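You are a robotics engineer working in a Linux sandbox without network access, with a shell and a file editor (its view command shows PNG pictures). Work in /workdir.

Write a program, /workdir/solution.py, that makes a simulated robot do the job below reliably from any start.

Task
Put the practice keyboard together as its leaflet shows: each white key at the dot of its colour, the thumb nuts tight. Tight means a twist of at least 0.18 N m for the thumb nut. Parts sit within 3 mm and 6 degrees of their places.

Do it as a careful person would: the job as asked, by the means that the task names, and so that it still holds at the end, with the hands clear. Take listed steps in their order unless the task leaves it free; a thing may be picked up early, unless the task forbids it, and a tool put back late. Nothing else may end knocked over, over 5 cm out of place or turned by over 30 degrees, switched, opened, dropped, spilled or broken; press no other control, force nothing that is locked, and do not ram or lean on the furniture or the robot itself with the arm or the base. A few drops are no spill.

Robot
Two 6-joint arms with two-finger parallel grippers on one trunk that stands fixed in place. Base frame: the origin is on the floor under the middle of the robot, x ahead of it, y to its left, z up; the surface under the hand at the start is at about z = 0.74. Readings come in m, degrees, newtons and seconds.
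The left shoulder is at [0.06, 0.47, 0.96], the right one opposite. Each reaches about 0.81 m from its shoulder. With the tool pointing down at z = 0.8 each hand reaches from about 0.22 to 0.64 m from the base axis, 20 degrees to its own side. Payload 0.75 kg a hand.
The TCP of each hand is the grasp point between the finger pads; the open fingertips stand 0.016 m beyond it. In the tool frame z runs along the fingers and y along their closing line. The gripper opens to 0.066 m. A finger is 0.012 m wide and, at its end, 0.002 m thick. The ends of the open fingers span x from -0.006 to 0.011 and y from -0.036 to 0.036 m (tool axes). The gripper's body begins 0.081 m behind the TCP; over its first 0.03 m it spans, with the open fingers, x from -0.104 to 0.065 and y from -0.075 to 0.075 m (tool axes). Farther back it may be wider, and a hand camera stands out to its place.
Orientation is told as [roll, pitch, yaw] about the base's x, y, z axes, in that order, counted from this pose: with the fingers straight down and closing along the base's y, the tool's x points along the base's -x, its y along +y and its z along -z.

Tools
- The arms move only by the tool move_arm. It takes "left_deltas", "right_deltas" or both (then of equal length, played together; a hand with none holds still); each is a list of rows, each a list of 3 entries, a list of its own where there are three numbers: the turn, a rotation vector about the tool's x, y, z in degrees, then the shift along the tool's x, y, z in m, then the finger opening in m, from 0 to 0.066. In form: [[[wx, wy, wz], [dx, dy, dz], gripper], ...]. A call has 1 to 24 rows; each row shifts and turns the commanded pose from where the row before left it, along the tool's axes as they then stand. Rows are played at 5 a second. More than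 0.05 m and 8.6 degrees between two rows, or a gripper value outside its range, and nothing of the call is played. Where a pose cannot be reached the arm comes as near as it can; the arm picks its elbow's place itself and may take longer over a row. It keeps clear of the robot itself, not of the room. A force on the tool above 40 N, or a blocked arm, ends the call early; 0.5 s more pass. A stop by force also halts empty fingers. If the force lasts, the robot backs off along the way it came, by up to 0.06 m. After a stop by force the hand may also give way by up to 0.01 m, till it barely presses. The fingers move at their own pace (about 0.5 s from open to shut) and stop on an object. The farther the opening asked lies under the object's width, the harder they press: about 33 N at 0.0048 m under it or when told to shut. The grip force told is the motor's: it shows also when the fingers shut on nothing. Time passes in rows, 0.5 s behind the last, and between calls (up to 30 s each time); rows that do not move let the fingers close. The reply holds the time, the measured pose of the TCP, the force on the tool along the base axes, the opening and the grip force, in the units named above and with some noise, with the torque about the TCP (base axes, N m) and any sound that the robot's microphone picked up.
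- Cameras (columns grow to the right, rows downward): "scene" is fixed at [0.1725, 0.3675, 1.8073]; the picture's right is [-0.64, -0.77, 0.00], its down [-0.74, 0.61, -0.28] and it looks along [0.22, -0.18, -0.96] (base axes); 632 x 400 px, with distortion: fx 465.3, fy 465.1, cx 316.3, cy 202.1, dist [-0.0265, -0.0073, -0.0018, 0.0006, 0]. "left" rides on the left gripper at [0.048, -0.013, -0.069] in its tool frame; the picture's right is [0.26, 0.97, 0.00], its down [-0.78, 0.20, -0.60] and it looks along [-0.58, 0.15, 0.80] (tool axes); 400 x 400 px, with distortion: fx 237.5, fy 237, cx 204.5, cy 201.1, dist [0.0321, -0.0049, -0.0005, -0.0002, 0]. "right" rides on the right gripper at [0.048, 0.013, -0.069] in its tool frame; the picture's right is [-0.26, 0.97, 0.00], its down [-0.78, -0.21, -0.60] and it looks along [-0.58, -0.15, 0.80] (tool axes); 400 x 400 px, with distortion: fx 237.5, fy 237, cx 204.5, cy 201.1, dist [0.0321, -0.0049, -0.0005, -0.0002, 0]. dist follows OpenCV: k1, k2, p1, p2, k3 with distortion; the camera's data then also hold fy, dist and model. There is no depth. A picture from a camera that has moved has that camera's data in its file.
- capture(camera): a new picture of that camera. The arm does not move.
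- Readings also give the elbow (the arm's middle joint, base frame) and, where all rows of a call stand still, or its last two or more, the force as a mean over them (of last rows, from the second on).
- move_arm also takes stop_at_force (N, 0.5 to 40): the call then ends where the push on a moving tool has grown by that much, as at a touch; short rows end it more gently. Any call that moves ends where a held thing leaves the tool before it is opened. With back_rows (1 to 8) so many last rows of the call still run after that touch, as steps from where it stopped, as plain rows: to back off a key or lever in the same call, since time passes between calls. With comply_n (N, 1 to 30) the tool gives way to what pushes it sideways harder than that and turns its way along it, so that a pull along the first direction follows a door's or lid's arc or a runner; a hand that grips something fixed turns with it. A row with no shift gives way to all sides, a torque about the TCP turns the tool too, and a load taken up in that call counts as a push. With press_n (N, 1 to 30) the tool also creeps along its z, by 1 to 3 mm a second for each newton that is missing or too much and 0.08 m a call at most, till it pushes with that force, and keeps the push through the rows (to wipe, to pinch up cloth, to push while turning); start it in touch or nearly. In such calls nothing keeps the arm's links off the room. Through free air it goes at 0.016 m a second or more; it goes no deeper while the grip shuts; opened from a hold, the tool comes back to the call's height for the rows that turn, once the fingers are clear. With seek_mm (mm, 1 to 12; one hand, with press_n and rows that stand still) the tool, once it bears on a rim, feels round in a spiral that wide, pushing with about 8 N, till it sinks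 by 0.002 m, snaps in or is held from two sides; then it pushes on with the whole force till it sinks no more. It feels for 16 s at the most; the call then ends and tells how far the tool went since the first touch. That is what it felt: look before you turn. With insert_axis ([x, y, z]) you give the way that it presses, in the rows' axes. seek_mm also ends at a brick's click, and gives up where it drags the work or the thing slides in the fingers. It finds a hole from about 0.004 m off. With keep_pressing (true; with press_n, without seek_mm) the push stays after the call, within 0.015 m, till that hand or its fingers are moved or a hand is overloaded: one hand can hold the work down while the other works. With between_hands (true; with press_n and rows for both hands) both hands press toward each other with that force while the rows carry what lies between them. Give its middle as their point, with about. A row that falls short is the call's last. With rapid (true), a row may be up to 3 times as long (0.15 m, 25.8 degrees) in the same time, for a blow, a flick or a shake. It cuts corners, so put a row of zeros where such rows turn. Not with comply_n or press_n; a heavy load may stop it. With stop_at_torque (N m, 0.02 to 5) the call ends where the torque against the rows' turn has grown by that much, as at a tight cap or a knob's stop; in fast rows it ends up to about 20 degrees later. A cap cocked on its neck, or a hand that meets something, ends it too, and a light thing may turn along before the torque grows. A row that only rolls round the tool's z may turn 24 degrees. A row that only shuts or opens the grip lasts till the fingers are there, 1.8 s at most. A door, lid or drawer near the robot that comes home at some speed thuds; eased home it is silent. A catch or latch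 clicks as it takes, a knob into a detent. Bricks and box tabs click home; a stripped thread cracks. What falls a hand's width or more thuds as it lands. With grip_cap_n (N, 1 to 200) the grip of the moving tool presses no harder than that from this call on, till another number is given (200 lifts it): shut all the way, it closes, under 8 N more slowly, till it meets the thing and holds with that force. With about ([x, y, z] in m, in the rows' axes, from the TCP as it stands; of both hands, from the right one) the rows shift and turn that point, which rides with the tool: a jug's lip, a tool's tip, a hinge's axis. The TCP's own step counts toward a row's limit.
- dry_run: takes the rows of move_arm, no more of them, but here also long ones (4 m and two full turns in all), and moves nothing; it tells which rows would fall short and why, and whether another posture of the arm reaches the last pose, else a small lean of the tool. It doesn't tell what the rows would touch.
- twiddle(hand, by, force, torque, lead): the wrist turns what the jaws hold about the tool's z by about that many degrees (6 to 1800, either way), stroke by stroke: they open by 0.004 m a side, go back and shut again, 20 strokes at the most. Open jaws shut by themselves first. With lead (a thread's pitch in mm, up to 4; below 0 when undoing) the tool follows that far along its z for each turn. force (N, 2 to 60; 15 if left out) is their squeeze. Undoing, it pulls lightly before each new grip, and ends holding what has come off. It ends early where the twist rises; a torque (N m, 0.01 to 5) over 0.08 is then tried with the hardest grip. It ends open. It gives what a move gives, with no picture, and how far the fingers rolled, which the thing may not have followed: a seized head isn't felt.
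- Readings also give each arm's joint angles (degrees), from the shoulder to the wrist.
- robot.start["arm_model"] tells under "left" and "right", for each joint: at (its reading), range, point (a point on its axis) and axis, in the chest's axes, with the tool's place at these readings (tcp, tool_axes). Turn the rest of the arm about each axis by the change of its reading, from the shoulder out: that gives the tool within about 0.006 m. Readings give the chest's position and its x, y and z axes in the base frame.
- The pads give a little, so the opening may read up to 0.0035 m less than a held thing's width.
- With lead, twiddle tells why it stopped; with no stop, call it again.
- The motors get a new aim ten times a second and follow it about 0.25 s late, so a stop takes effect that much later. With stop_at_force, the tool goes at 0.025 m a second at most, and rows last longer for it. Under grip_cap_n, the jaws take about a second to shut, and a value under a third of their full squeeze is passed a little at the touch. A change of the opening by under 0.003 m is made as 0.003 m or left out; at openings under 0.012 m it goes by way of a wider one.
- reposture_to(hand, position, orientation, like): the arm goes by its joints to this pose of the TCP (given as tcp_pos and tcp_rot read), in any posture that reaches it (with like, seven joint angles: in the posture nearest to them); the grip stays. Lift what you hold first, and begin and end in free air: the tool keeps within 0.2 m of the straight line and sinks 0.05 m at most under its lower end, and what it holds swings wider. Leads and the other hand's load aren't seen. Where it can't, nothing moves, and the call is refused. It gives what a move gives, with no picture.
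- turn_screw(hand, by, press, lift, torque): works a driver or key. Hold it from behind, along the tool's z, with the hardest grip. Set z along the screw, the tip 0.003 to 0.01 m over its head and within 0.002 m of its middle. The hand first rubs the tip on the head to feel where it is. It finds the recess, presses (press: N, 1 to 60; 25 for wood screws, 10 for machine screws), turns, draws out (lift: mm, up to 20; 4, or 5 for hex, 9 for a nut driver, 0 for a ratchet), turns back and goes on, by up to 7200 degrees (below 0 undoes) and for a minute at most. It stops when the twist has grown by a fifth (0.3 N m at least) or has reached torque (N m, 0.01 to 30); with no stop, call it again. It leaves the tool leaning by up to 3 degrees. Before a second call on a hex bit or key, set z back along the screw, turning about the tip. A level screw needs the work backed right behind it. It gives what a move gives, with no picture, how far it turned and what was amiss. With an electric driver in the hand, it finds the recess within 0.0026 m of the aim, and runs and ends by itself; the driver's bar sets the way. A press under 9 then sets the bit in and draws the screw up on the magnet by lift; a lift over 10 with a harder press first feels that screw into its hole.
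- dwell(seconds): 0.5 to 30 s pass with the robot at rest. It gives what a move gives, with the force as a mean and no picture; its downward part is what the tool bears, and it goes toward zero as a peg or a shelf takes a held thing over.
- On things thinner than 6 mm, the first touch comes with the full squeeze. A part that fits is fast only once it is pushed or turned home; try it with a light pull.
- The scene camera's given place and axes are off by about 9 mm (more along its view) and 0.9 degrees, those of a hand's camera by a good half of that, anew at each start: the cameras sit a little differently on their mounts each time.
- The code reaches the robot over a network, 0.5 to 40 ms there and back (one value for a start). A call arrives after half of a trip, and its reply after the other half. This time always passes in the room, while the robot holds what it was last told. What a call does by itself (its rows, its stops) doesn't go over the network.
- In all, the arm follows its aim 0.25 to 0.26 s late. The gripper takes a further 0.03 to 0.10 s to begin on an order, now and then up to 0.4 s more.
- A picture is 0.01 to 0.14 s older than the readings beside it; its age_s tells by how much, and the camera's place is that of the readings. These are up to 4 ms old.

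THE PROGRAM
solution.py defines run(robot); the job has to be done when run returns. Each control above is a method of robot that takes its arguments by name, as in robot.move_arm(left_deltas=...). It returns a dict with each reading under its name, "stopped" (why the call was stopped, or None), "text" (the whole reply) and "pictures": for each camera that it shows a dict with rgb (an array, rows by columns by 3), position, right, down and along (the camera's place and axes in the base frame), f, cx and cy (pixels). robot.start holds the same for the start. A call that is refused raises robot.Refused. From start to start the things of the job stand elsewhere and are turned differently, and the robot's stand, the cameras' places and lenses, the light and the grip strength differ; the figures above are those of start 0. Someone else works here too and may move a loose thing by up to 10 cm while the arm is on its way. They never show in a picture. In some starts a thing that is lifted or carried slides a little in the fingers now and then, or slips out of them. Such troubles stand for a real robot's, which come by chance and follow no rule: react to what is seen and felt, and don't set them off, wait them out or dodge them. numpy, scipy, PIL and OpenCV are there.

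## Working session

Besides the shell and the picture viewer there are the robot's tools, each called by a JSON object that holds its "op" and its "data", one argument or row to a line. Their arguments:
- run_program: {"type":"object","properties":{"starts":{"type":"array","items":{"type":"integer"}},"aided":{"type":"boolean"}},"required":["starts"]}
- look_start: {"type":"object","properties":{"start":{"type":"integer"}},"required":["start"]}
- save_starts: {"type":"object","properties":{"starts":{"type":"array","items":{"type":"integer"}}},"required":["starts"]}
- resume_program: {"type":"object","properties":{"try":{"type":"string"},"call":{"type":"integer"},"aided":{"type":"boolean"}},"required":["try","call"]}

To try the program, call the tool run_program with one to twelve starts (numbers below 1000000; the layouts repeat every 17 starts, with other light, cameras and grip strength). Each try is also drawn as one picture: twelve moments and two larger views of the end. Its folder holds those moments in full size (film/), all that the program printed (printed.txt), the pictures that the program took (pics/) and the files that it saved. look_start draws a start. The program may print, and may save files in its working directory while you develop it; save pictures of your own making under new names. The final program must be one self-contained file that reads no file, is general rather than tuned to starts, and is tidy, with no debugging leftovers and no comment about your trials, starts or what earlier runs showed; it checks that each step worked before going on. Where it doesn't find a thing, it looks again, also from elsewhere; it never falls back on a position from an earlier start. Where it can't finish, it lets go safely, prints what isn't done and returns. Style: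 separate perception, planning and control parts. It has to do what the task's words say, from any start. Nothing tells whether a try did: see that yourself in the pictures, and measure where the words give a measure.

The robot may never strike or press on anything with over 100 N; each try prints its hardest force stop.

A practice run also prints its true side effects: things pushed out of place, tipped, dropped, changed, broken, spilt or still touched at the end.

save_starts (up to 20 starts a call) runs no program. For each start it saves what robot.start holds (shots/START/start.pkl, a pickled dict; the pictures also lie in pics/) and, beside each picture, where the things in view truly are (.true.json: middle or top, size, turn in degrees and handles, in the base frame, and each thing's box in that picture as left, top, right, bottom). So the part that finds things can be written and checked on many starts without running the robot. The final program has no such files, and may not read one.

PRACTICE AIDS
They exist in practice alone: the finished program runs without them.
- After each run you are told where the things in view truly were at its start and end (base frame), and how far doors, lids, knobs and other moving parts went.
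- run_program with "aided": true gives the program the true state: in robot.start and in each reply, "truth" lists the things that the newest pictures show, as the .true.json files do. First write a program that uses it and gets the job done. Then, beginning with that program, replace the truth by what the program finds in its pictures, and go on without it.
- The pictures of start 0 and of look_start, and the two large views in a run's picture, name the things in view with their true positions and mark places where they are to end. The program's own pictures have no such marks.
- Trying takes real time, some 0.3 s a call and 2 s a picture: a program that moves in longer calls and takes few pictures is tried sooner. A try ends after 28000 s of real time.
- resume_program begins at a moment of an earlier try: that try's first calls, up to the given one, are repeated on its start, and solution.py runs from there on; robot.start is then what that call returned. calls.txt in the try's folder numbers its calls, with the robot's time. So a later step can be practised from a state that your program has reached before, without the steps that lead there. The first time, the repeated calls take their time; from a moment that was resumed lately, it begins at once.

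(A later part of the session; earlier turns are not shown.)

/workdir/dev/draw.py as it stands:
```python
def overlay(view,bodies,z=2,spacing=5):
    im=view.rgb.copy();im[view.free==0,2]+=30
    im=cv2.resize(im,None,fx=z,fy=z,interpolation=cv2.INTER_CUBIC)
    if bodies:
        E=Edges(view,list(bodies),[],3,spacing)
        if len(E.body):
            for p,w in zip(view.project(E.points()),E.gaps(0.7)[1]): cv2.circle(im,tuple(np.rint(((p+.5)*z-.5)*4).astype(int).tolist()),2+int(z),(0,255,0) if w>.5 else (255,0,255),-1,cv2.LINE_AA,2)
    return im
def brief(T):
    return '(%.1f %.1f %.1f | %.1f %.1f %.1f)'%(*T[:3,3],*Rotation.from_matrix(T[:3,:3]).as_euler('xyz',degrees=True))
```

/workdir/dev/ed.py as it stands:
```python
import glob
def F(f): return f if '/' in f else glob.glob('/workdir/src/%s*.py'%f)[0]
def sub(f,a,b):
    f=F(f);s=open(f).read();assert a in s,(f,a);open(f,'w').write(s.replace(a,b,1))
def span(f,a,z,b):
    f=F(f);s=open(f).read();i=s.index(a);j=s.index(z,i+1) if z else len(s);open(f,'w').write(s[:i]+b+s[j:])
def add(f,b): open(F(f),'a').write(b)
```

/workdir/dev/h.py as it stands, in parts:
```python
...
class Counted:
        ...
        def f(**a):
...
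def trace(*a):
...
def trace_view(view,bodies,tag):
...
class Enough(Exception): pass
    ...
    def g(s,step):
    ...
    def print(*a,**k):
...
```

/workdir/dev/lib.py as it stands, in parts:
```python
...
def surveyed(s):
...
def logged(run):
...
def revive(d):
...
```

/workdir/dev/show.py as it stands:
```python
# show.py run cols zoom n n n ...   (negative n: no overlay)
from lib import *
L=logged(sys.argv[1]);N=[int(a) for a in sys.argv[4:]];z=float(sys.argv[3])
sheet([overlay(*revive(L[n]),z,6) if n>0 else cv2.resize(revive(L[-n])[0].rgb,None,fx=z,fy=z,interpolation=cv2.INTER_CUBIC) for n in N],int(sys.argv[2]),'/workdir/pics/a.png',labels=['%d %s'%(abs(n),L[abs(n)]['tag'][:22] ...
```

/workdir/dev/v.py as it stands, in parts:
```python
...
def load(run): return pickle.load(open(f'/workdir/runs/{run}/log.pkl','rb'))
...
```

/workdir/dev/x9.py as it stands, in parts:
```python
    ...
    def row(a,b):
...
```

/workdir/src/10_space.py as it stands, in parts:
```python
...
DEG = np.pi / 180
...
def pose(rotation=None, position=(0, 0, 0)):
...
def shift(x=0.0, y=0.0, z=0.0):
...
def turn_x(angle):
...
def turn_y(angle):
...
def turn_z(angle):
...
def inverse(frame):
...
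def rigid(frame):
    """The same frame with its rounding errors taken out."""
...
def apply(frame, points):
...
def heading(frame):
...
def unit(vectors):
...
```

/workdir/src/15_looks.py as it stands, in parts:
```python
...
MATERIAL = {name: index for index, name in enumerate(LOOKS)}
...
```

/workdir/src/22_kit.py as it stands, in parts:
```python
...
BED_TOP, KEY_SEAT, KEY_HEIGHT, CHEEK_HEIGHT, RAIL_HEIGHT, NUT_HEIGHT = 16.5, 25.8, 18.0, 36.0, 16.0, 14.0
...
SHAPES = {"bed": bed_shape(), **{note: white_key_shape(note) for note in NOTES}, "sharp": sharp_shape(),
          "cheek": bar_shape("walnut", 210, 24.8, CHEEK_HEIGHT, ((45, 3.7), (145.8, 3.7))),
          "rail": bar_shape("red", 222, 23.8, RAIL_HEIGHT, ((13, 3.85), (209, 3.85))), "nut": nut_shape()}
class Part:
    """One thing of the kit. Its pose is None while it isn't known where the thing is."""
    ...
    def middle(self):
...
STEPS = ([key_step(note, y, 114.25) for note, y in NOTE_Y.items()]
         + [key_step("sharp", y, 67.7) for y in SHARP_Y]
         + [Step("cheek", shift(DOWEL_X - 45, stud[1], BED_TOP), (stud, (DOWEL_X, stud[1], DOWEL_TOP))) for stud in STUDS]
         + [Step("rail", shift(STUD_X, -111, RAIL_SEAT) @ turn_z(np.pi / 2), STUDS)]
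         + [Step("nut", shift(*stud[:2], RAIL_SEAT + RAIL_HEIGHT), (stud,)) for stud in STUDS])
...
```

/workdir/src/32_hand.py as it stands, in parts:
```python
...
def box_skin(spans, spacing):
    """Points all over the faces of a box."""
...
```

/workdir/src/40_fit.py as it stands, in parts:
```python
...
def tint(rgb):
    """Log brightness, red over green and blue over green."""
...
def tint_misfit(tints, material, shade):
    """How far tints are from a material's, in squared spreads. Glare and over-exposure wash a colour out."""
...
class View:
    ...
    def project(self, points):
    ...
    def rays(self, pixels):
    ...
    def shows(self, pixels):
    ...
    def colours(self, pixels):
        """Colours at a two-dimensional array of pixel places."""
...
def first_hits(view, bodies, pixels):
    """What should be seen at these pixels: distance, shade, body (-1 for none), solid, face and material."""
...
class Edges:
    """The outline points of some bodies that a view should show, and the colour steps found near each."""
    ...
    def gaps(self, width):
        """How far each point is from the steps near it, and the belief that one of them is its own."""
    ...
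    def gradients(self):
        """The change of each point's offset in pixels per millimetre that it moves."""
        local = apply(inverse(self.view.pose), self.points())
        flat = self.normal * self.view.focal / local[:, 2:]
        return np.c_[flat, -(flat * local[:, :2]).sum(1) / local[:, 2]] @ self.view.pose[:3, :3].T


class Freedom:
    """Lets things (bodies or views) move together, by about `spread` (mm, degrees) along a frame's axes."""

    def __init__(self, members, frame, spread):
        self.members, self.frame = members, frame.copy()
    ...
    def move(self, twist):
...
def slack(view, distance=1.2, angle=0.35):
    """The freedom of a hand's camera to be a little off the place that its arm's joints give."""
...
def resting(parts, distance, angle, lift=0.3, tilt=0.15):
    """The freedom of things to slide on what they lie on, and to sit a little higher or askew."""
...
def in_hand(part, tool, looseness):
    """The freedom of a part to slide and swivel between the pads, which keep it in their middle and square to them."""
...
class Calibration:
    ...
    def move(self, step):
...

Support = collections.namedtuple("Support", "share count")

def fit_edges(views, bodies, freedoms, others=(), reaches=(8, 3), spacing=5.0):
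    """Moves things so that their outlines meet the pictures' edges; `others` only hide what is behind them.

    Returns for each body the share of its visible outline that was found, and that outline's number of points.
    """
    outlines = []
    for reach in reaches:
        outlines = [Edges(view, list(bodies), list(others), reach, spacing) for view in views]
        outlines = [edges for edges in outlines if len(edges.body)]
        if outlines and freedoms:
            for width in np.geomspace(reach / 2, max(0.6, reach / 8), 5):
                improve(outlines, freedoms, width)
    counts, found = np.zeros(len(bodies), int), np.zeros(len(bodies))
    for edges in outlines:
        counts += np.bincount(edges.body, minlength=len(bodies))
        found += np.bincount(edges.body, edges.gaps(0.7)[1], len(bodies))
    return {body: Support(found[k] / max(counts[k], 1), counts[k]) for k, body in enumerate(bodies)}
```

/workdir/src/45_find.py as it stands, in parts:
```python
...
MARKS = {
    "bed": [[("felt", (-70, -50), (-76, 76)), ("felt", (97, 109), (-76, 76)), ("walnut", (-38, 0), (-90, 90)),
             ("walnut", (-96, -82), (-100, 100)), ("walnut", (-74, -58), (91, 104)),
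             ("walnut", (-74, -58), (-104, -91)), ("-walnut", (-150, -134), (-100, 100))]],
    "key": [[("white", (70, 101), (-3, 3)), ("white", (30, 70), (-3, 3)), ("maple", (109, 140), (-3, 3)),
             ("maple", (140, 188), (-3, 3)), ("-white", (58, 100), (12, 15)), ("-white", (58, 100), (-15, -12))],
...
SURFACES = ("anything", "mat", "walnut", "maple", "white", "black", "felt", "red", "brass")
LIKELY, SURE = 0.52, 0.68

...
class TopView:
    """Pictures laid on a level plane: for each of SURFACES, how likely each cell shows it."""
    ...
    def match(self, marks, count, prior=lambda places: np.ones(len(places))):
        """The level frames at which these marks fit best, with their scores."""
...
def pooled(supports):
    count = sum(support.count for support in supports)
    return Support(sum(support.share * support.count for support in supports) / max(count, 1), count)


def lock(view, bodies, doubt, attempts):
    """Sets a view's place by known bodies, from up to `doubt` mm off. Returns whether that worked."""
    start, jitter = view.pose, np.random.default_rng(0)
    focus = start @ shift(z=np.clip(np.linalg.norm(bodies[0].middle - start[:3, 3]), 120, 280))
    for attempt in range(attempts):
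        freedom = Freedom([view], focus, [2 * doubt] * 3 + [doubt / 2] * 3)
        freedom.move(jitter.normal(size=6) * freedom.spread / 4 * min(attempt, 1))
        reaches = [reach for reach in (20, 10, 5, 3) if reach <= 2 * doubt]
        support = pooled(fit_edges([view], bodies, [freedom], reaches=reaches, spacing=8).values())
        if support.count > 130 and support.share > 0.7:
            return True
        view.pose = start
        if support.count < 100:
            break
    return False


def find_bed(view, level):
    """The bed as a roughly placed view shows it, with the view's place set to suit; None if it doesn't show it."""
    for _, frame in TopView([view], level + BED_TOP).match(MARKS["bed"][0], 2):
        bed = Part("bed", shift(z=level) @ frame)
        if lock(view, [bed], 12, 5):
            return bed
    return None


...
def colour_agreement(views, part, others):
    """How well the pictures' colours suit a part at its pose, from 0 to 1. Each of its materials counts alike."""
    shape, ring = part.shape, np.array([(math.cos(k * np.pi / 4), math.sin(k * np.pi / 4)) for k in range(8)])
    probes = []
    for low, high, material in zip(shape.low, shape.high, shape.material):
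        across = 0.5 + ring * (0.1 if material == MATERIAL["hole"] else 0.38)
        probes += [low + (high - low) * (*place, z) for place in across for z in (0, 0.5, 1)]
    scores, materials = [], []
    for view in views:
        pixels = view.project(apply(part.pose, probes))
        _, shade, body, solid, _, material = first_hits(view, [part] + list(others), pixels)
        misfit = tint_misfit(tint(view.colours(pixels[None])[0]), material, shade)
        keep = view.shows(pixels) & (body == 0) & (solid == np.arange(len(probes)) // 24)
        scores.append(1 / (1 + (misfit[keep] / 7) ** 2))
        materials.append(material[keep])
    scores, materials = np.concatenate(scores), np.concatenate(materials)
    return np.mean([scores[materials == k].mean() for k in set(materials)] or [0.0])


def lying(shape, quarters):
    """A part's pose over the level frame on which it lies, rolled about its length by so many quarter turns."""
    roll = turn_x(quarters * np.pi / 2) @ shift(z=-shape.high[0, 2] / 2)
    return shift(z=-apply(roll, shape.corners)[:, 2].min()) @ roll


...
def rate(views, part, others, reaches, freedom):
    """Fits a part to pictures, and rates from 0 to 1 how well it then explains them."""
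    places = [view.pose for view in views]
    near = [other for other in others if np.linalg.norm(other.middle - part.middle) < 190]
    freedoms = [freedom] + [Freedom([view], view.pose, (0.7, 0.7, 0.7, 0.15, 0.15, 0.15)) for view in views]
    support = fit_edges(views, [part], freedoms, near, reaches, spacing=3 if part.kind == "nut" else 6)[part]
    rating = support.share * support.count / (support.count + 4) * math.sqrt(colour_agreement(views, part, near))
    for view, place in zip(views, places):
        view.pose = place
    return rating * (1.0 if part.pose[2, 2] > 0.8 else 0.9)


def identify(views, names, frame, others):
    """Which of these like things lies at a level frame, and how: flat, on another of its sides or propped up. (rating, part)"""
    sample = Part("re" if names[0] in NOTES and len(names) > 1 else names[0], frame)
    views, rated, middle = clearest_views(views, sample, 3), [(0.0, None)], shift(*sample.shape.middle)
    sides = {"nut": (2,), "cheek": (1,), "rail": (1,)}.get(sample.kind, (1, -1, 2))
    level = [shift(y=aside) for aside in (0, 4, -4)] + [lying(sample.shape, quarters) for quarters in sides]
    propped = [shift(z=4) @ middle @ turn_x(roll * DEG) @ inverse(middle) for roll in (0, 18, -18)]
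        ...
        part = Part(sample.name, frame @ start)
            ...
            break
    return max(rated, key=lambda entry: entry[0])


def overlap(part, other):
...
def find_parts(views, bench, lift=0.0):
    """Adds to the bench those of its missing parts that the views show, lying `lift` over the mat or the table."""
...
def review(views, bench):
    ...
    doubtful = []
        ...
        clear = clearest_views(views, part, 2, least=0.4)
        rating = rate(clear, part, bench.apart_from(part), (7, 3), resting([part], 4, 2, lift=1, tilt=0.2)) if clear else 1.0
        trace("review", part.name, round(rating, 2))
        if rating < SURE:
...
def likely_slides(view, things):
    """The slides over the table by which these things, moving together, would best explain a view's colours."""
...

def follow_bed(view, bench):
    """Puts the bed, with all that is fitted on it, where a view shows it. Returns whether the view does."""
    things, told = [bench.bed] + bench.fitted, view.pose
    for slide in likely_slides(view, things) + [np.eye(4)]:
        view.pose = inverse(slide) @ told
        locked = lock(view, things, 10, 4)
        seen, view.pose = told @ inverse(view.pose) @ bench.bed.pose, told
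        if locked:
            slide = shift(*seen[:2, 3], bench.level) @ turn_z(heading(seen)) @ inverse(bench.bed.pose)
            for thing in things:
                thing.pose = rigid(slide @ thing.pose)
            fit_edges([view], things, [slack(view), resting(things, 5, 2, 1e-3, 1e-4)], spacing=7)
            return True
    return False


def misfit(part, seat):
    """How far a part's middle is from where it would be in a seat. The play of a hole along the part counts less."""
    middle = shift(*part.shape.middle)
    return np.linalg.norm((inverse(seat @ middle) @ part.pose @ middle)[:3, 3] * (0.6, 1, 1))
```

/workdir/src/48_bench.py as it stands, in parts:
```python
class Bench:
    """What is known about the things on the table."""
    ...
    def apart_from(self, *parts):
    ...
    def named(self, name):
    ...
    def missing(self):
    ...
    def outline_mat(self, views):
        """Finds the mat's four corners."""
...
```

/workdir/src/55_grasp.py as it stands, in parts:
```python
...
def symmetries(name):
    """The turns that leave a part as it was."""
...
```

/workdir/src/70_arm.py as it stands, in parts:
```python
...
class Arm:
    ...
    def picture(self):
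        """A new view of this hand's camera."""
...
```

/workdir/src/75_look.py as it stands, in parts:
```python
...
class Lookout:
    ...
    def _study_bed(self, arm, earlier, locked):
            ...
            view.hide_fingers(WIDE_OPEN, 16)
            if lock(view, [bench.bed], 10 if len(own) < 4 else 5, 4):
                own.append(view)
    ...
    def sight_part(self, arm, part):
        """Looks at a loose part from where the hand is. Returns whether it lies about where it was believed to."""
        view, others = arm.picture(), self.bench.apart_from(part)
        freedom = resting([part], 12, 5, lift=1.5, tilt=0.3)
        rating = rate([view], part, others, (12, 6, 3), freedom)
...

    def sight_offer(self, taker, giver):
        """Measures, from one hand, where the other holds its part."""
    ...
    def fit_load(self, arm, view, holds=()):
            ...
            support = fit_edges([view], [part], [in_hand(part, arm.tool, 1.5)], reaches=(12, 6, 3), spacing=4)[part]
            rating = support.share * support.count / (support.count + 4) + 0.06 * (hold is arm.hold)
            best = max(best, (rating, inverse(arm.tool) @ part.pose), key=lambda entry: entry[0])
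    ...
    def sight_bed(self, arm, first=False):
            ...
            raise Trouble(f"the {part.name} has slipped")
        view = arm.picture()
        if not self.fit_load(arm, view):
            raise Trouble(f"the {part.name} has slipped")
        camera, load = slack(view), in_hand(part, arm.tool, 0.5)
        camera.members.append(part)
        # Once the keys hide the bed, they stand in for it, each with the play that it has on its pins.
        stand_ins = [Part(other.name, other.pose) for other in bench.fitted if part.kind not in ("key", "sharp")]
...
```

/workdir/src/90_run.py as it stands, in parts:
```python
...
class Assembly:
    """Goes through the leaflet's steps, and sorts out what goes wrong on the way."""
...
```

View /workdir/pics/a.png

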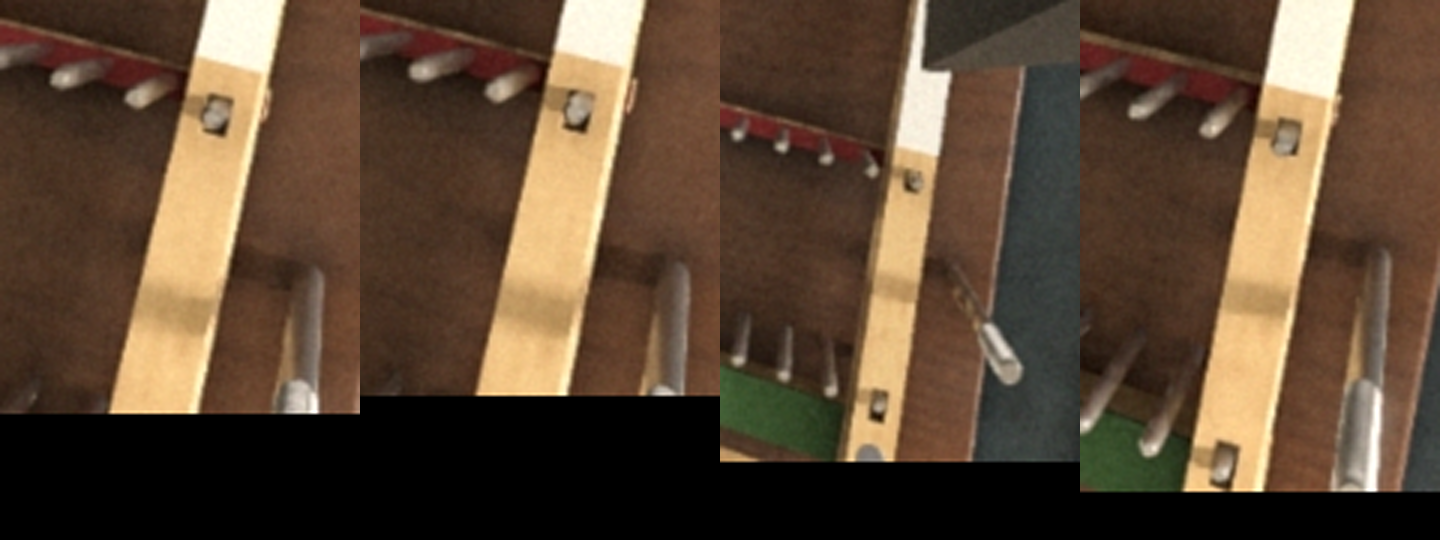

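```bash
cd /workdir/dev; cat > t2.py <<'E'
from lib import *
out=[]
for s in(19,20,21,24,28,32):
    for n,d in logged('028_start%d'%s).items():
        if not d['tag'].startswith('seated'): continue
        v,B=revive(d);bed,part,others=B[0],B[-1],B[1:-1];rel=inverse(bed.pose)@part.pose
        seat=min((st.seat@t for st in STEPS if st.name==part.name for t in symmetries(part.name)),key=lambda x:np.abs(x-rel).sum());middle=shift(*part.shape.middle);row=[]
        for fake in(0,4,9):
            st=shift(z=-fake)@seat;rated=[]
            for lift,pitch,roll in((0,0,2),(0,0,-2),(5,0,0),(11,0,0),(18,0,0),(9,5,0),(9,-5,0)):
                part.pose=bed.pose@shift(z=lift)@st@middle@turn_y(pitch*DEG)@turn_x(roll*DEG)@inverse(middle)
                r=rate([v],part,others,(5,3),resting([part],.8,.6,lift=2,tilt=.7));off=misfit(part,bed.pose@st);rated.append((r-.008*min(off,8),r,off))
            row.append('%.2f %.1f'%max(rated)[1:]);out.append(max(rated)[2])
        if out[-3]>1.8 or out[-2]<2.5 or out[-1]<5: print(s,n,part.name,' | '.join(row))
o=np.array(out).reshape(-1,3);print(len(o),np.percentile(o,(5,25,50,75,95),axis=0).T)
E
time python3 t2.py
```

```text
20 196 sharp 0.75 0.2 | 0.75 1.6 | 0.75 0.5
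20 243 sharp 0.77 0.6 | 0.75 3.8 | 0.74 4.4
20 283 cheek 0.72 0.4 | 0.72 2.5 | 0.70 0.4
20 294 rail 0.62 0.9 | 0.65 1.1 | 0.66 6.3
21 14 do 0.76 0.3 | 0.77 3.2 | 0.73 5.0
21 121 sharp 0.69 0.6 | 0.70 1.2 | 0.68 6.2
21 190 cheek 0.60 2.2 | 0.60 4.7 | 0.61 7.5
21 267 rail 0.74 0.5 | 0.74 1.9 | 0.74 7.0
24 140 sol 0.69 0.7 | 0.73 3.2 | 0.69 4.1
24 151 la 0.71 1.0 | 0.71 3.9 | 0.65 4.0
24 153 la 0.76 1.1 | 0.72 4.1 | 0.72 4.4
24 249 sharp 0.71 7.2 | 0.69 3.3 | 0.70 17.6
24 279 sharp 0.82 1.1 | 0.80 0.9 | 0.82 3.3
65 [[ 0.21  0.42  0.6   0.95  1.71]
 [ 1.64  3.28  3.73  4.09  4.73]
 [ 4.    6.24  8.63 10.05 13.79]]
real	0m25.317s
user	0m24.700s
sys	0m0.391s
```

```bash
cd /workdir/dev; cat > t3.py <<'E'
from lib import *
for s in(19,20,21,24,28,32):
    for n,d in logged('028_start%d'%s).items():
        if not d['tag'].startswith('check_bed') or (n%3 and 'False' not in d['tag']): continue
        v,B=revive(d);told=v.pose;row=[]
        for dy,dx in((0,0),(13.7,0),(23.5,0),(0,14)):
            v.pose=B[0].pose@shift(dx,dy)@inverse(B[0].pose)@told;S=[Part(p.name,p.pose) for p in B]
            fr=lambda:[slack(v) if dx+dy==0 else Freedom([v],v.pose,(1,1,1,.3,.3,.3)),resting(S,5,2,1e-3,1e-4)]
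            a=pooled(fit_edges([v],S,fr(),reaches=(5,3),spacing=8).values())
            sup=fit_edges([v],S,fr()+[resting([o],.7,.5,.3,.8) for o in S[1:]],reaches=(3,),spacing=8);row.append('%.2f %.2f bed %.2f'%(a.share,pooled(sup.values()).share,sup[S[0]].share))
        print(s,n,d['tag'][10:15],len(B),a.count,' | '.join(row))
E
time python3 t3.py
```

```text
19 89 False 7 1014 0.70 0.74 bed 0.73 | 0.31 0.34 bed 0.47 | 0.37 0.45 bed 0.46 | 0.40 0.42 bed 0.30
19 90 True  7 863 0.78 0.80 bed 0.77 | 0.32 0.34 bed 0.42 | 0.47 0.53 bed 0.45 | 0.45 0.46 bed 0.30
19 108 True  8 1012 0.71 0.75 bed 0.75 | 0.30 0.31 bed 0.47 | 0.40 0.46 bed 0.50 | 0.41 0.44 bed 0.33
19 121 False 8 1041 0.68 0.73 bed 0.70 | 0.32 0.33 bed 0.46 | 0.48 0.50 bed 0.46 | 0.41 0.43 bed 0.28
19 127 False 8 1044 0.69 0.73 bed 0.70 | 0.32 0.33 bed 0.47 | 0.35 0.43 bed 0.45 | 0.40 0.43 bed 0.27
21 102 False 8 1053 0.69 0.73 bed 0.77 | 0.30 0.31 bed 0.49 | 0.43 0.47 bed 0.51 | 0.37 0.41 bed 0.30
21 103 False 8 975 0.66 0.71 bed 0.72 | 0.33 0.35 bed 0.49 | 0.45 0.50 bed 0.50 | 0.36 0.39 bed 0.29
21 104 False 8 972 0.69 0.73 bed 0.71 | 0.37 0.38 bed 0.56 | 0.54 0.57 bed 0.60 | 0.36 0.39 bed 0.24
24 154 False 6 876 0.70 0.73 bed 0.74 | 0.38 0.40 bed 0.53 | 0.50 0.54 bed 0.54 | 0.41 0.43 bed 0.40
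24 297 True  13 984 0.83 0.85 bed 0.86 | 0.50 0.51 bed 0.58 | 0.51 0.56 bed 0.59 | 0.55 0.57 bed 0.49
28 69 True  3 669 0.80 0.80 bed 0.80 | 0.51 0.52 bed 0.63 | 0.55 0.56 bed 0.63 | 0.34 0.36 bed 0.30
32 66 True  4 879 0.82 0.83 bed 0.82 | 0.45 0.46 bed 0.62 | 0.57 0.58 bed 0.61 | 0.45 0.45 bed 0.30
32 72 True  4 867 0.80 0.81 bed 0.81 | 0.46 0.47 bed 0.64 | 0.57 0.59 bed 0.63 | 0.45 0.46 bed 0.31
32 78 True  4 871 0.81 0.82 bed 0.82 | 0.47 0.47 bed 0.64 | 0.58 0.59 bed 0.63 | 0.44 0.46 bed 0.32
32 84 True  4 875 0.80 0.82 bed 0.81 | 0.46 0.46 bed 0.63 | 0.58 0.59 bed 0.62 | 0.45 0.45 bed 0.31
real	0m16.577s
user	0m15.273s
sys	0m1.205s
```

```bash
cd /workdir && cat > /tmp/e3.py <<'E'
import sys;sys.path.insert(0,'/workdir/dev')
from ed import *
span('45','def lock(','def find_bed','''def lock(view, bodies, doubt, attempts):
    """Sets a view's place by known bodies, from up to `doubt` mm off. Returns the share of their outline that it shows."""
    start, jitter, tried = view.pose, np.random.default_rng(0), []
    focus = start @ shift(z=np.clip(np.linalg.norm(bodies[0].middle - start[:3, 3]), 120, 280))
    for attempt in range(attempts):
        view.pose = start
        freedom = Freedom([view], focus, [2 * doubt] * 3 + [doubt / 2] * 3)
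        freedom.move(jitter.normal(size=6) * freedom.spread / 4 * min(attempt, 1))
        reaches = [reach for reach in (20, 10, 5, 3) if reach <= 2 * doubt]
        support = pooled(fit_edges([view], bodies, [freedom], reaches=reaches, spacing=8).values())
        tried.append((support.share * (support.count > 130), view.pose))
        if tried[-1][0] > LOCKED or support.count < 100:
            break
    share, view.pose = max(tried, key=lambda entry: entry[0])
    return share


''')
sub('45','LIKELY, SURE = 0.52, 0.68','LIKELY, SURE, LOCKED = 0.52, 0.68, 0.7')
sub('45','if lock(view, [bed], 12, 5):','if lock(view, [bed], 12, 5) > LOCKED:')
sub('45','''    for _, frame in TopView([view], level + BED_TOP).match(MARKS["bed"][0], 2):
''','''    told = view.pose
    for _, frame in TopView([view], level + BED_TOP).match(MARKS["bed"][0], 2):
''')
sub('45','''            return bed
''','''            return bed
        view.pose = told
''')
span('45','def follow_bed(','def misfit','''def follow_bed(view, bench):
    """Puts the bed, with all that is fitted on it, where a view shows it. Returns whether the view does."""
    things, told, found = [bench.bed] + bench.fitted, view.pose, []
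    for slide in likely_slides(view, things) + [np.eye(4)]:
        view.pose = inverse(slide) @ told
        found.append((lock(view, things, 10, 4), told @ inverse(view.pose) @ bench.bed.pose))
        if found[-1][0] > LOCKED:
            break
    (share, seen), view.pose = max(found, key=lambda entry: entry[0]), told
    if share < 0.6:
        return False
    slide = shift(*seen[:2, 3], bench.level) @ turn_z(heading(seen)) @ inverse(bench.bed.pose)
    for thing in things:
        thing.pose = rigid(slide @ thing.pose)
    fit_edges([view], things, [slack(view), resting(things, 5, 2, 1e-3, 1e-4)], spacing=7)
    return True


''')
sub('75','if lock(view, [bench.bed], 10 if len(own) < 4 else 5, 4):','if lock(view, [bench.bed], 10 if len(own) < 4 else 5, 4) > LOCKED:')
E
python3 /tmp/e3.py; cd dev; cat > t4.py <<'E'
from lib import *
def scores(v,p,others,sp):
    e=Edges(v,[p],others,3,sp)
    if not len(e.body): return [0]*3
    b=e.gaps(.7)[1];g=unit(e.gradients())@p.pose[:3,:3];w=np.abs(g[:,0])>.5
    return [b.mean(),(b[w].sum()+1.5)/(w.sum()+3),colour_agreement([v],p,others)]
R=collections.defaultdict(list)
for s in(19,20,21,24,28,32):
    last=''
    for n,d in logged('028_start%d'%s).items():
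        t=d['tag'].split()[0];first=t=='load' and last=='part';last=t
        if not(first or t=='part'): continue
        v,B=revive(d);p=B[0];P=p.pose;tool=v.pose@inverse(v.kinematics.mount)
        for dx in(0,25,-40):
            p.pose=P@shift(dx)
            if dx: fit_edges([v],[p],[in_hand(p,tool,1.5) if first else resting([p],12,5,1.5,.3)],reaches=(12,6,3),spacing=4)
            r=scores(v,p,[],4);R[t,p.kind,dx!=0].append(r)
            if not dx and (r[1]<.55 or r[0]<.6): print(s,n,t,p.name,np.round(r,2),end='; ')
print()
for k in sorted(R):
    if k[1]!='nut': print(k,len(R[k]),*np.percentile(R[k],(10,50,90),axis=0).T)
E
python3 t4.py
```

```text
19 1 part do [0.54 0.26 0.5 ]; 20 284 part rail [0.8  0.27 0.69]; 28 68 part mi [0.56 0.5  0.7 ]; 28 76 part mi [0.34 0.22 0.41]; 28 81 part mi [0.36 0.17 0.31]; 32 50 load fa [0.48 0.28 0.28]; 
('load', 'cheek', False) 6 [0.88 0.89 0.9 ] [0.73 0.78 0.81] [0.8  0.87 0.93]
('load', 'cheek', True) 12 [0.76 0.82 0.87] [0.27 0.44 0.56] [0.73 0.81 0.9 ]
('load', 'key', False) 43 [0.74 0.84 0.91] [0.86 0.89 0.9 ] [0.84 0.92 0.95]
('load', 'key', True) 86 [0.53 0.63 0.7 ] [0.21 0.32 0.4 ] [0.38 0.47 0.57]
('load', 'rail', False) 4 [0.67 0.77 0.88] [0.74 0.81 0.83] [0.51 0.66 0.9 ]
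('load', 'rail', True) 8 [0.41 0.6  0.79] [0.24 0.46 0.5 ] [0.5  0.59 0.71]
('load', 'sharp', False) 20 [0.84 0.86 0.88] [0.7  0.74 0.85] [0.84 0.88 0.92]
('load', 'sharp', True) 40 [0.45 0.58 0.69] [0.18 0.32 0.46] [0.43 0.57 0.72]
('part', 'cheek', False) 7 [0.91 0.91 0.92] [0.83 0.86 0.86] [0.85 0.86 0.97]
('part', 'cheek', True) 14 [0.74 0.81 0.87] [0.29 0.45 0.53] [0.64 0.71 0.77]
('part', 'key', False) 53 [0.72 0.84 0.89] [0.87 0.89 0.9 ] [0.83 0.93 0.96]
('part', 'key', True) 106 [0.45 0.57 0.66] [0.22 0.28 0.38] [0.3  0.46 0.56]
('part', 'rail', False) 4 [0.82 0.87 0.9 ] [0.38 0.66 0.79] [0.71 0.79 0.86]
('part', 'rail', True) 8 [0.68 0.77 0.87] [0.18 0.31 0.5 ] [0.6  0.64 0.67]
('part', 'sharp', False) 24 [0.86 0.88 0.91] [0.73 0.77 0.84] [0.87 0.93 0.95]
('part', 'sharp', True) 48 [0.54 0.63 0.75] [0.22 0.3  0.45] [0.4 0.5 0.6]
```

```bash
cd /workdir && python3 dev/show.py 020_none 1 1 1 2>/dev/null; python3 dev/show.py 028_start20 1 1.25 284 && cp pics/a.png pics/b.png && python3 dev/show.py 028_start28 2 1.25 68 -68 && python3 -c "
import cv2,numpy as np
cv2.imwrite('pics/a.png',np.hstack([cv2.imread('pics/a.png'),cv2.imread('pics/b.png')]))"
```

```text
(no output)
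```

View /workdir/pics/a.png

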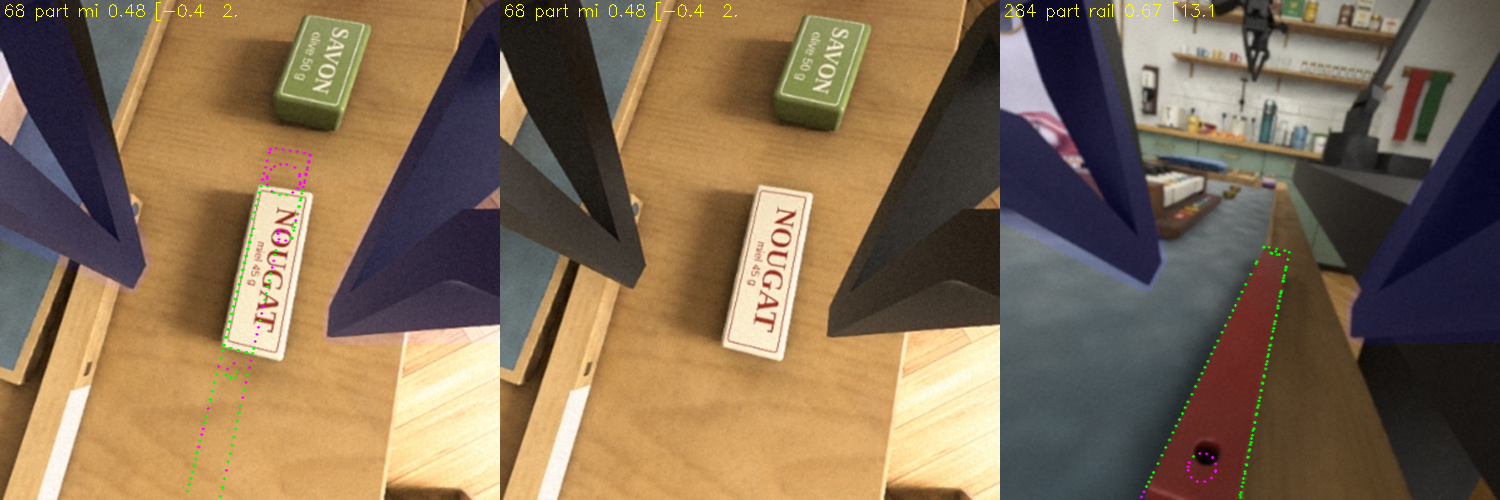

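```bash
cd /workdir && cat > /tmp/e4.py <<'E'
import sys;sys.path.insert(0,'/workdir/dev')
from ed import *
sub('40','Support = collections.namedtuple("Support", "share count")','''class Support(collections.namedtuple("Support", "share count crosswise")):
    """The share of a body's visible outline that was found, its number of points, and the share of those across the body."""

    @property
    def rating(self):
        return self.share * self.count / (self.count + 4) * min(1.0, 0.3 + self.crosswise)''')
span('40','    """Moves things so that their outlines','    outlines = []','''    """Moves things so that their outlines meet the pictures' edges, and returns each body's Support.

    The `others` only hide what is behind them.
    """
''')
span('40','    counts, found = np.zeros',None,'''    found = np.vstack([np.zeros((0, 3))] + [np.c_[edges.body, edges.gaps(0.7)[1], edges.crosswise()] for edges in outlines])
    supports = {}
    for index, body in enumerate(bodies):
        _, belief, crosswise = found[found[:, 0] == index].T
        supports[body] = Support(belief.sum() / max(len(belief), 1), len(belief), (belief @ crosswise + 1.8) / (crosswise.sum() + 3))
    return supports
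''')
sub('40','''        return np.c_[flat, -(flat * local[:, :2]).sum(1) / local[:, 2]] @ self.view.pose[:3, :3].T
''','''        return np.c_[flat, -(flat * local[:, :2]).sum(1) / local[:, 2]] @ self.view.pose[:3, :3].T

    def crosswise(self):
        """Which of the points tell where their body is along its length."""
        lengthwise = np.array([body.pose[:3, 0] for body in self.bodies])[self.body]
        return np.abs((unit(self.gradients()) * lengthwise).sum(1)) > 0.5
''')
sub('45','/ max(count, 1), count)','/ max(count, 1), count, 1.0)')
sub('45','support.share * support.count / (support.count + 4) * math.sqrt','support.rating * math.sqrt')
sub('75','support.share * support.count / (support.count + 4) + 0.06','support.rating + 0.06')
E
python3 /tmp/e4.py; grep " find key" runs/028_start28/trace.txt | head -12 | cut -c1-110; python3 -c "
import json
for t in json.load(open('shots/11/pics/000_scene.true.json'))['things']:
    if 'mi' in t['name'].split() or 'mat' in t['name'] or 'tray' in t['name']: print(t)"; cat dev/s1.py; python3 dev/show.py 028_start28 3 1.25 70 71 72
```

```text
65 108s find key 0.94 0.77 la (443.2 411.0 757.7 | 0.2 -0.1 -0.2)
65 108s find key 0.94 0.8 do (443.1 368.4 757.7 | 0.0 -0.1 0.0)
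65 108s find key 0.94 0.76 sol (443.3 324.3 757.7 | -0.2 -0.1 -0.3)
65 108s find key 0.92 0.77 si (443.0 281.5 757.7 | 0.6 -0.1 0.1)
65 108s find key 0.92 0.77 fa (442.8 195.4 757.8 | 0.1 -0.0 -0.1)
65 108s find key 0.9 0.79 re (443.2 238.0 757.8 | 0.4 -0.0 -0.2)
65 108s find key 0.85 0.42 mi (595.5 271.5 748.9 | -179.9 -0.0 -103.6)
65 108s find key 0.84 0.47 mi (560.7 506.4 750.4 | 89.8 0.1 -176.1)
65 108s find key 0.82 0.38 mi (582.6 230.0 748.9 | 180.0 -0.0 -104.4)
65 108s find key 0.82 0.41 mi (597.3 293.9 748.9 | 180.0 0.0 108.3)
65 108s find key 0.79 0.36 mi (588.0 385.8 748.9 | 179.9 -0.0 103.1)
65 108s find key 0.76 0.38 mi (594.8 331.0 748.9 | 179.9 0.0 105.7)
{'name': 'mi key', 'centre': [0.559, 0.509, 0.751], 'size': [0.022, 0.21, 0.018], 'yaw': -91.0, 'tilt': 90, 'foot_top_z': [0.74, 0.763], 'box': [184, 229, 229, 270]}
from lib import *
for s in map(int,sys.argv[1:]):
    A,V=survey_data(f'006_start{s}');t0=time.time();bed=None;locked=[]
    for a in A.values():
        U=[v for v in V if v.side==a.side][::-1]
        for v in sorted(U,key=lambda v:v.pose[2,2]+(v.tag!='cal')):
            b=find_bed(v,749)
            if b:
                bed=bed or b;v.pose=bed.pose@inverse(b.pose)@v.pose;locked.append(v);U.remove(v);break
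        mine=locked[-1:];calibrate(locked,[bed])
        while U:
            v=min(U,key=lambda v:min(np.abs(v.joints-u.joints).sum() for u in mine));U.remove(v);v.pose=v.kinematics.camera(v.joints)
            if lock(v,[bed],10 if len(mine)<3 else 5,4): mine.append(v);locked.append(v);len(mine)<5 and calibrate(locked,[bed])
        calibrate(locked,[bed]);a.gain/=colour_excess(mine,bed);a.gain/=colour_excess(mine,bed);print(s,a.side,len(mine),a.gain)
    for v in V:
        if v not in locked: v.pose=v.kinematics.camera(v.joints)
        v.hide_fingers(66,9)
    t1=time.time()
    B=Bench();B.bed=bed;B.outline_mat(V);print('mat',B.mat.round().ravel());find_parts(V,B);Lookout(list(A.values()),B)._refine(V);find_parts(V,B);P=B.loose;compare([bed]+P,s)
    print('slack',np.std([slack(v).moved/[1,1,1,DEG,DEG,DEG] for v in locked],0),'time',round(t1-t0,1),round(time.time()-t1,1))
    pickle.dump(([a.gain for a in A.values()],A['left'].kinematics.errors,A['right'].kinematics.errors,[(v.pose,v in locked) for v in V],[(p.name,p.pose) for p in [bed]+P]),open(f'/tmp/s1_{s}.pkl','wb'))
```

View /workdir/pics/a.png

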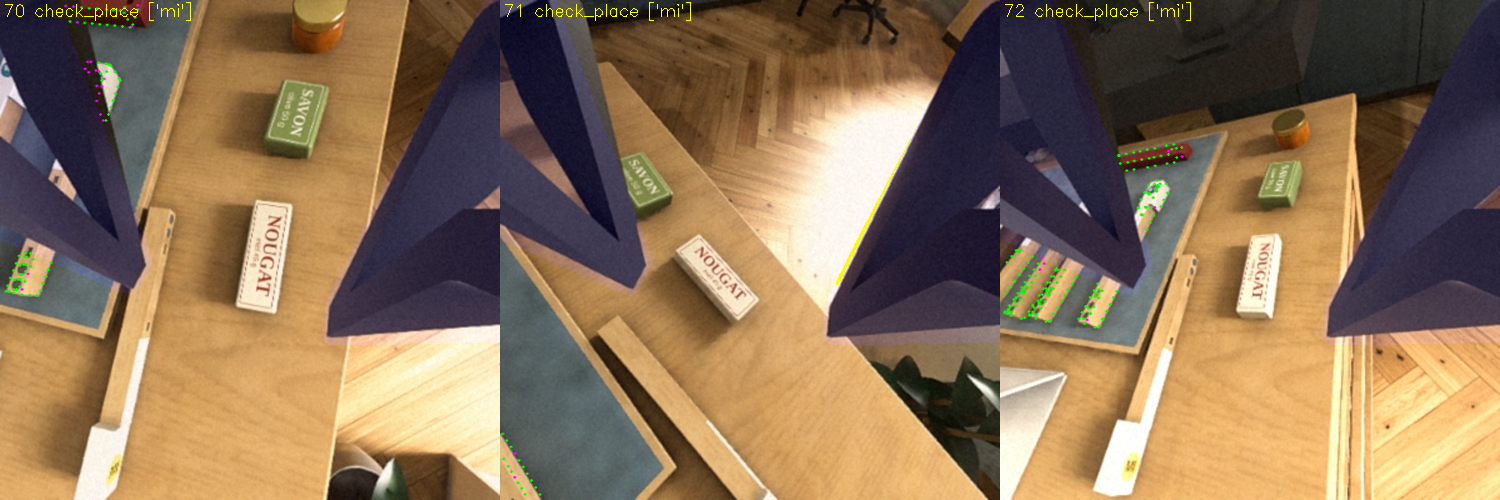

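```bash
cd /workdir/dev; sed -i 's/if lock(v,\[bed\],10 if len(mine)<3 else 5,4):/if lock(v,[bed],10 if len(mine)<3 else 5,4)>LOCKED:/' s1.py; cat >> lib.py <<'E'
def state(path):
    D=pickle.load(open('/workdir/runs/'+path,'rb'))
    class R: start=pickle.load(open('/workdir/shots/0/start.pkl','rb'));Refused=KeyError
    job=Assembly(R);b=job.bench
    for a,(k,d) in zip(job.arms,D['arms']): a.kinematics.__dict__.update(k);d.pop('servo',0);a.__dict__.update(d)
    b.bed=Part('bed',D['bed']);b.mat=D['mat'];b.loose=[Part(*p) for p in D['loose']];b.fitted=[Part(*p) for p in D['fitted']];return job
def states(run): return sorted(int(f.split('_')[-1][:-4]) for f in glob.glob(f'/workdir/runs/{run}/state_*.pkl'))
E
cat > t5.py <<'E'
from lib import *
import lib
def tr(*a):
    if a[0]=='find' and a[3]>.25: print('  ',*a[1:])
lib.trace=tr
L=logged('028_start28');job=state('028_start28/state_%d.pkl'%states('028_start28')[-1]);B=job.bench
for ns in((70,71,72),(78,79,80)):
    B.loose=[p for p in B.loose if p.name!='mi'];V=[revive(L[n])[0] for n in ns];print(ns);find_parts(V,B)
p=Part('mi',shift(559+105,509,740)@turn_z(np.pi)@lying(SHAPES['mi'],1));V=[revive(L[n])[0] for n in(70,71,72)];p=(B.named('mi') or [p])[0]
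print(fit_edges(V,[p],[resting([p],10,4,1,.3)]+[slack(v) for v in V],reaches=(12,6,3))[p],colour_agreement(V,p,[]),brief(p.pose@shift(*p.shape.middle)))
for s in(11,4,7):
    A,V,P=surveyed(s);B=Bench();B.bed=P[0];B.outline_mat(V);print(s);lib.trace=lambda *a:a[0]=='find' and a[3]>.25 and print(a[4],a[3],end='; ');find_parts(V,B);print('missing',B.missing())
    B.missing=lambda:['mi','sharp','cheek','rail','nut'];B.admit=lambda p:0;find_parts(V,B);print()
E
time python3 t5.py
```

```text
(70, 71, 72)
   key 0.83 0.33 mi (554.4 508.6 750.3 | 89.3 0.1 -176.3)
   key 0.72 0.37 mi (588.7 425.0 748.5 | 180.0 -0.0 107.0)
   key 0.71 0.47 mi (579.6 585.9 748.4 | 180.0 -0.0 -4.5)
   key 0.65 0.36 mi (528.3 590.8 748.4 | 180.0 -0.0 1.2)
   key 0.65 0.33 mi (594.1 440.6 748.5 | 179.9 -0.0 113.7)
   key 0.64 0.26 mi (606.8 324.9 743.8 | 26.1 5.7 -124.9)
(78, 79, 80)
   key 0.86 0.5 mi (559.6 507.9 750.0 | 90.0 0.0 -176.1)
   key 0.74 0.48 mi (578.7 584.8 748.5 | -179.9 -0.0 -6.7)
   key 0.69 0.31 mi (563.4 567.1 750.3 | 90.0 -0.0 141.0)
   key 0.67 0.29 mi (440.3 537.6 748.5 | 179.9 0.0 -135.1)
   key 0.66 0.42 mi (601.1 426.3 748.4 | 179.8 0.0 96.7)
   key 0.65 0.4 mi (538.4 580.0 748.5 | 180.0 -0.0 -8.1)
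   key 0.62 0.32 mi (549.8 511.0 750.2 | 90.0 -0.1 -174.2)
Support(share=np.float64(0.7644923044330538), count=553, crosswise=np.float64(0.7780798620795908)) 0.43909287 (559.5 508.1 749.5 | 88.6 0.0 -176.5)
11
fa 0.75; si 0.8; do 0.78; la 0.82; re 0.75; sol 0.78; mi 0.56; mi 0.28; sharp 0.76; sharp 0.76; sharp 0.74; sharp 0.71; sharp 0.79; cheek 0.86; cheek 0.82; rail 0.72; nut 0.69; nut 0.7; missing []
sharp 0.29; sharp 0.32; cheek 0.44; cheek 0.43; cheek 0.45; cheek 0.33; nut 0.28; nut 0.29; 
4
la 0.84; do 0.85; fa 0.77; mi 0.81; si 0.82; re 0.83; sol 0.42; sol 0.82; sharp 0.81; sharp 0.8; sharp 0.83; sharp 0.83; sharp 0.8; cheek 0.66; cheek 0.86; cheek 0.87; rail 0.59; rail 0.32; rail 0.27; nut 0.77; nut 0.84; missing []
mi 0.29; mi 0.27; mi 0.31; mi 0.33; mi 0.28; mi 0.31; cheek 0.44; cheek 0.51; nut 0.3; nut 0.43; nut 0.26; 
7
fa 0.72; sol 0.75; si 0.78; do 0.71; re 0.81; la 0.8; mi 0.45; mi 0.69; sharp 0.28; sharp 0.66; sharp 0.73; sharp 0.72; sharp 0.71; sharp 0.69; sharp 0.27; sharp 0.29; sharp 0.66; cheek 0.78; cheek 0.81; rail 0.75; nut 0.77; nut 0.81; missing []
mi 0.3; mi 0.3; mi 0.32; mi 0.35; mi 0.28; mi 0.36; mi 0.31; sharp 0.32; cheek 0.41; cheek 0.46; cheek 0.33; rail 0.35; nut 0.49; nut 0.44; nut 0.4; 
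real	2m1.299s
user	1m57.495s
sys	0m3.640s
```

```bash
cd /workdir && cat > /tmp/e5.py <<'E'
import sys;sys.path.insert(0,'/workdir/dev')
from ed import *
span('45','    scores, materials = [], []\n','def lying','''    sums = np.zeros((2, len(MATERIAL)))
    for view in views:
        pixels = view.project(apply(part.pose, probes))
        _, shade, body, solid, face, material = first_hits(view, [part] + list(others), pixels)
        score = 1 / (1 + (tint_misfit(tint(view.colours(pixels[None])[0]), material, shade) / 7) ** 2)
        facing = np.abs((view.rays(pixels) * part.pose[:3, face].T).sum(1))
        weight = view.shows(pixels) * (body == 0) * (solid == np.arange(len(probes)) // 24) * np.interp(facing, (0.2, 0.7), (0, 1))
        sums += [np.bincount(material, values, len(MATERIAL)) for values in (weight * score, weight)]
    scores, weights = sums / np.maximum(sums[1], 8 * len(views))
    return scores.sum() / max(weights.sum(), 1e-9)


def white_surroundings(views, key, others):
    """The share of white round a key's head: much of it means that the head is only a piece of some larger white thing."""
    around_head = box_skin([*zip(key.shape.low[0] - 5, key.shape.high[0] + 5)], 5)
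    found = []
    for view in views:
        pixels = view.project(apply(key.pose, around_head))
        beside = np.all([first_hits(view, [key] + others, pixels + aside)[2] < 0 for aside in ((2, 2), (2, -2), (-2, 2), (-2, -2))], 0)
        misfit = tint_misfit(tint(view.colours(pixels[None])[0]), np.array(MATERIAL["white"]), np.array(0.0))
        found += list(misfit[beside & view.shows(pixels)] < 7)
    return np.mean(found or [0.0])


''')
sub('45','''    for view, place in zip(views, places):
        view.pose = place
    return rating * (1.0 if part.pose[2, 2] > 0.8 else 0.9)
''','''    if part.kind == "key":
        rating *= 1 - white_surroundings(views, part, near)
    for view, place in zip(views, places):
        view.pose = place
    return rating * (1.0 if part.pose[2, 2] > 0.8 else 0.93)


def rate_along(views, part, others):
    """Fits and rates a lying part; where that leaves a doubt, also from farther along its length."""
    start, rated = part.pose, []
    for along, reaches, doubt in [(0, (6, 3), 3), (0, (12, 6, 3), 12)] + [(along, (6, 3), 3) for along in (6, -6, 12, -12)]:
        part.pose = start @ shift(along)
        rated.append((rate(views, part, others, reaches, resting([part], doubt, doubt / 2, lift=1.2, tilt=0.3)), part.pose))
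        if rated[-1][0] > SURE:
            break
    rating, part.pose = max(rated, key=lambda entry: entry[0])
    return rating
''')
sub('45','''            break
    return max(rated, key=lambda entry: entry[0])
''','''            break
    rating, part = max(rated, key=lambda entry: entry[0])
    return rate_along(views, part, others) if 0.3 < rating < SURE else rating, part
''')
sub('45','rating = rate(clear, part, bench.apart_from(part), (7, 3), resting([part], 4, 2, lift=1, tilt=0.2)) if clear else 1.0\n        trace("review", part.name, round(rating, 2))','rating = rate_along(clear, part, bench.apart_from(part)) if clear else 1.0\n        trace("review", part.name, round(rating, 2)) if rating < SURE else None')
span('75','        view, others = arm.picture(), self.bench.apart_from(part)\n','    def sight_offer','''        view = arm.picture()
        rating = rate_along([view], part, self.bench.apart_from(part))
        trace_view(view, [part], "part %s %.2f" % (part.name, rating))
        return rating > 0.46

''')
E
python3 /tmp/e5.py; cd dev; time python3 t5.py
```

```text
(70, 71, 72)
   key 0.83 0.49 mi (559.6 508.1 748.8 | 88.1 0.2 -176.1)
   key 0.71 0.32 mi (577.7 586.4 748.0 | 179.8 0.0 -5.1)
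(78, 79, 80)
   key 0.86 0.66 mi (559.6 507.9 749.0 | 90.1 0.0 -176.0)
   key 0.74 0.35 mi (578.5 584.2 748.5 | -179.9 -0.2 -7.4)
   key 0.69 0.29 mi (563.4 567.1 750.3 | 90.0 -0.0 141.0)
   key 0.65 0.28 mi (539.5 582.2 750.2 | -90.1 -0.0 -6.4)
Support(share=np.float64(0.7814363735598965), count=545, crosswise=np.float64(0.8134557165195783)) 0.4540810051928874 (559.6 507.6 748.7 | 88.6 0.1 -176.1)
11
fa 0.75; si 0.8; do 0.78; la 0.82; re 0.76; sol 0.78; mi 0.63; sharp 0.76; sharp 0.77; sharp 0.75; sharp 0.72; sharp 0.8; cheek 0.86; cheek 0.83; rail 0.72; nut 0.69; nut 0.7; missing []
sharp 0.29; sharp 0.34; cheek 0.52; cheek 0.52; cheek 0.46; cheek 0.35; nut 0.27; nut 0.3; 
4
la 0.84; do 0.85; fa 0.77; mi 0.82; si 0.82; re 0.83; sol 0.42; sol 0.82; sharp 0.81; sharp 0.81; sharp 0.84; sharp 0.84; sharp 0.8; cheek 0.87; cheek 0.86; rail 0.66; rail 0.66; rail 0.27; nut 0.77; nut 0.84; missing []
cheek 0.5; cheek 0.53; nut 0.3; nut 0.51; 
7
fa 0.73; sol 0.75; si 0.79; do 0.72; re 0.81; la 0.81; mi 0.4; mi 0.7; sharp 0.29; sharp 0.68; sharp 0.3; sharp 0.73; sharp 0.73; sharp 0.71; sharp 0.68; sharp 0.29; sharp 0.33; sharp 0.68; cheek 0.78; cheek 0.82; rail 0.75; nut 0.77; nut 0.81; missing []
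mi 0.44; mi 0.27; mi 0.3; sharp 0.32; sharp 0.31; cheek 0.55; cheek 0.51; cheek 0.39; rail 0.31; nut 0.28; nut 0.53; nut 0.42; nut 0.4; 
real	1m58.927s
user	1m56.524s
sys	0m3.183s
```

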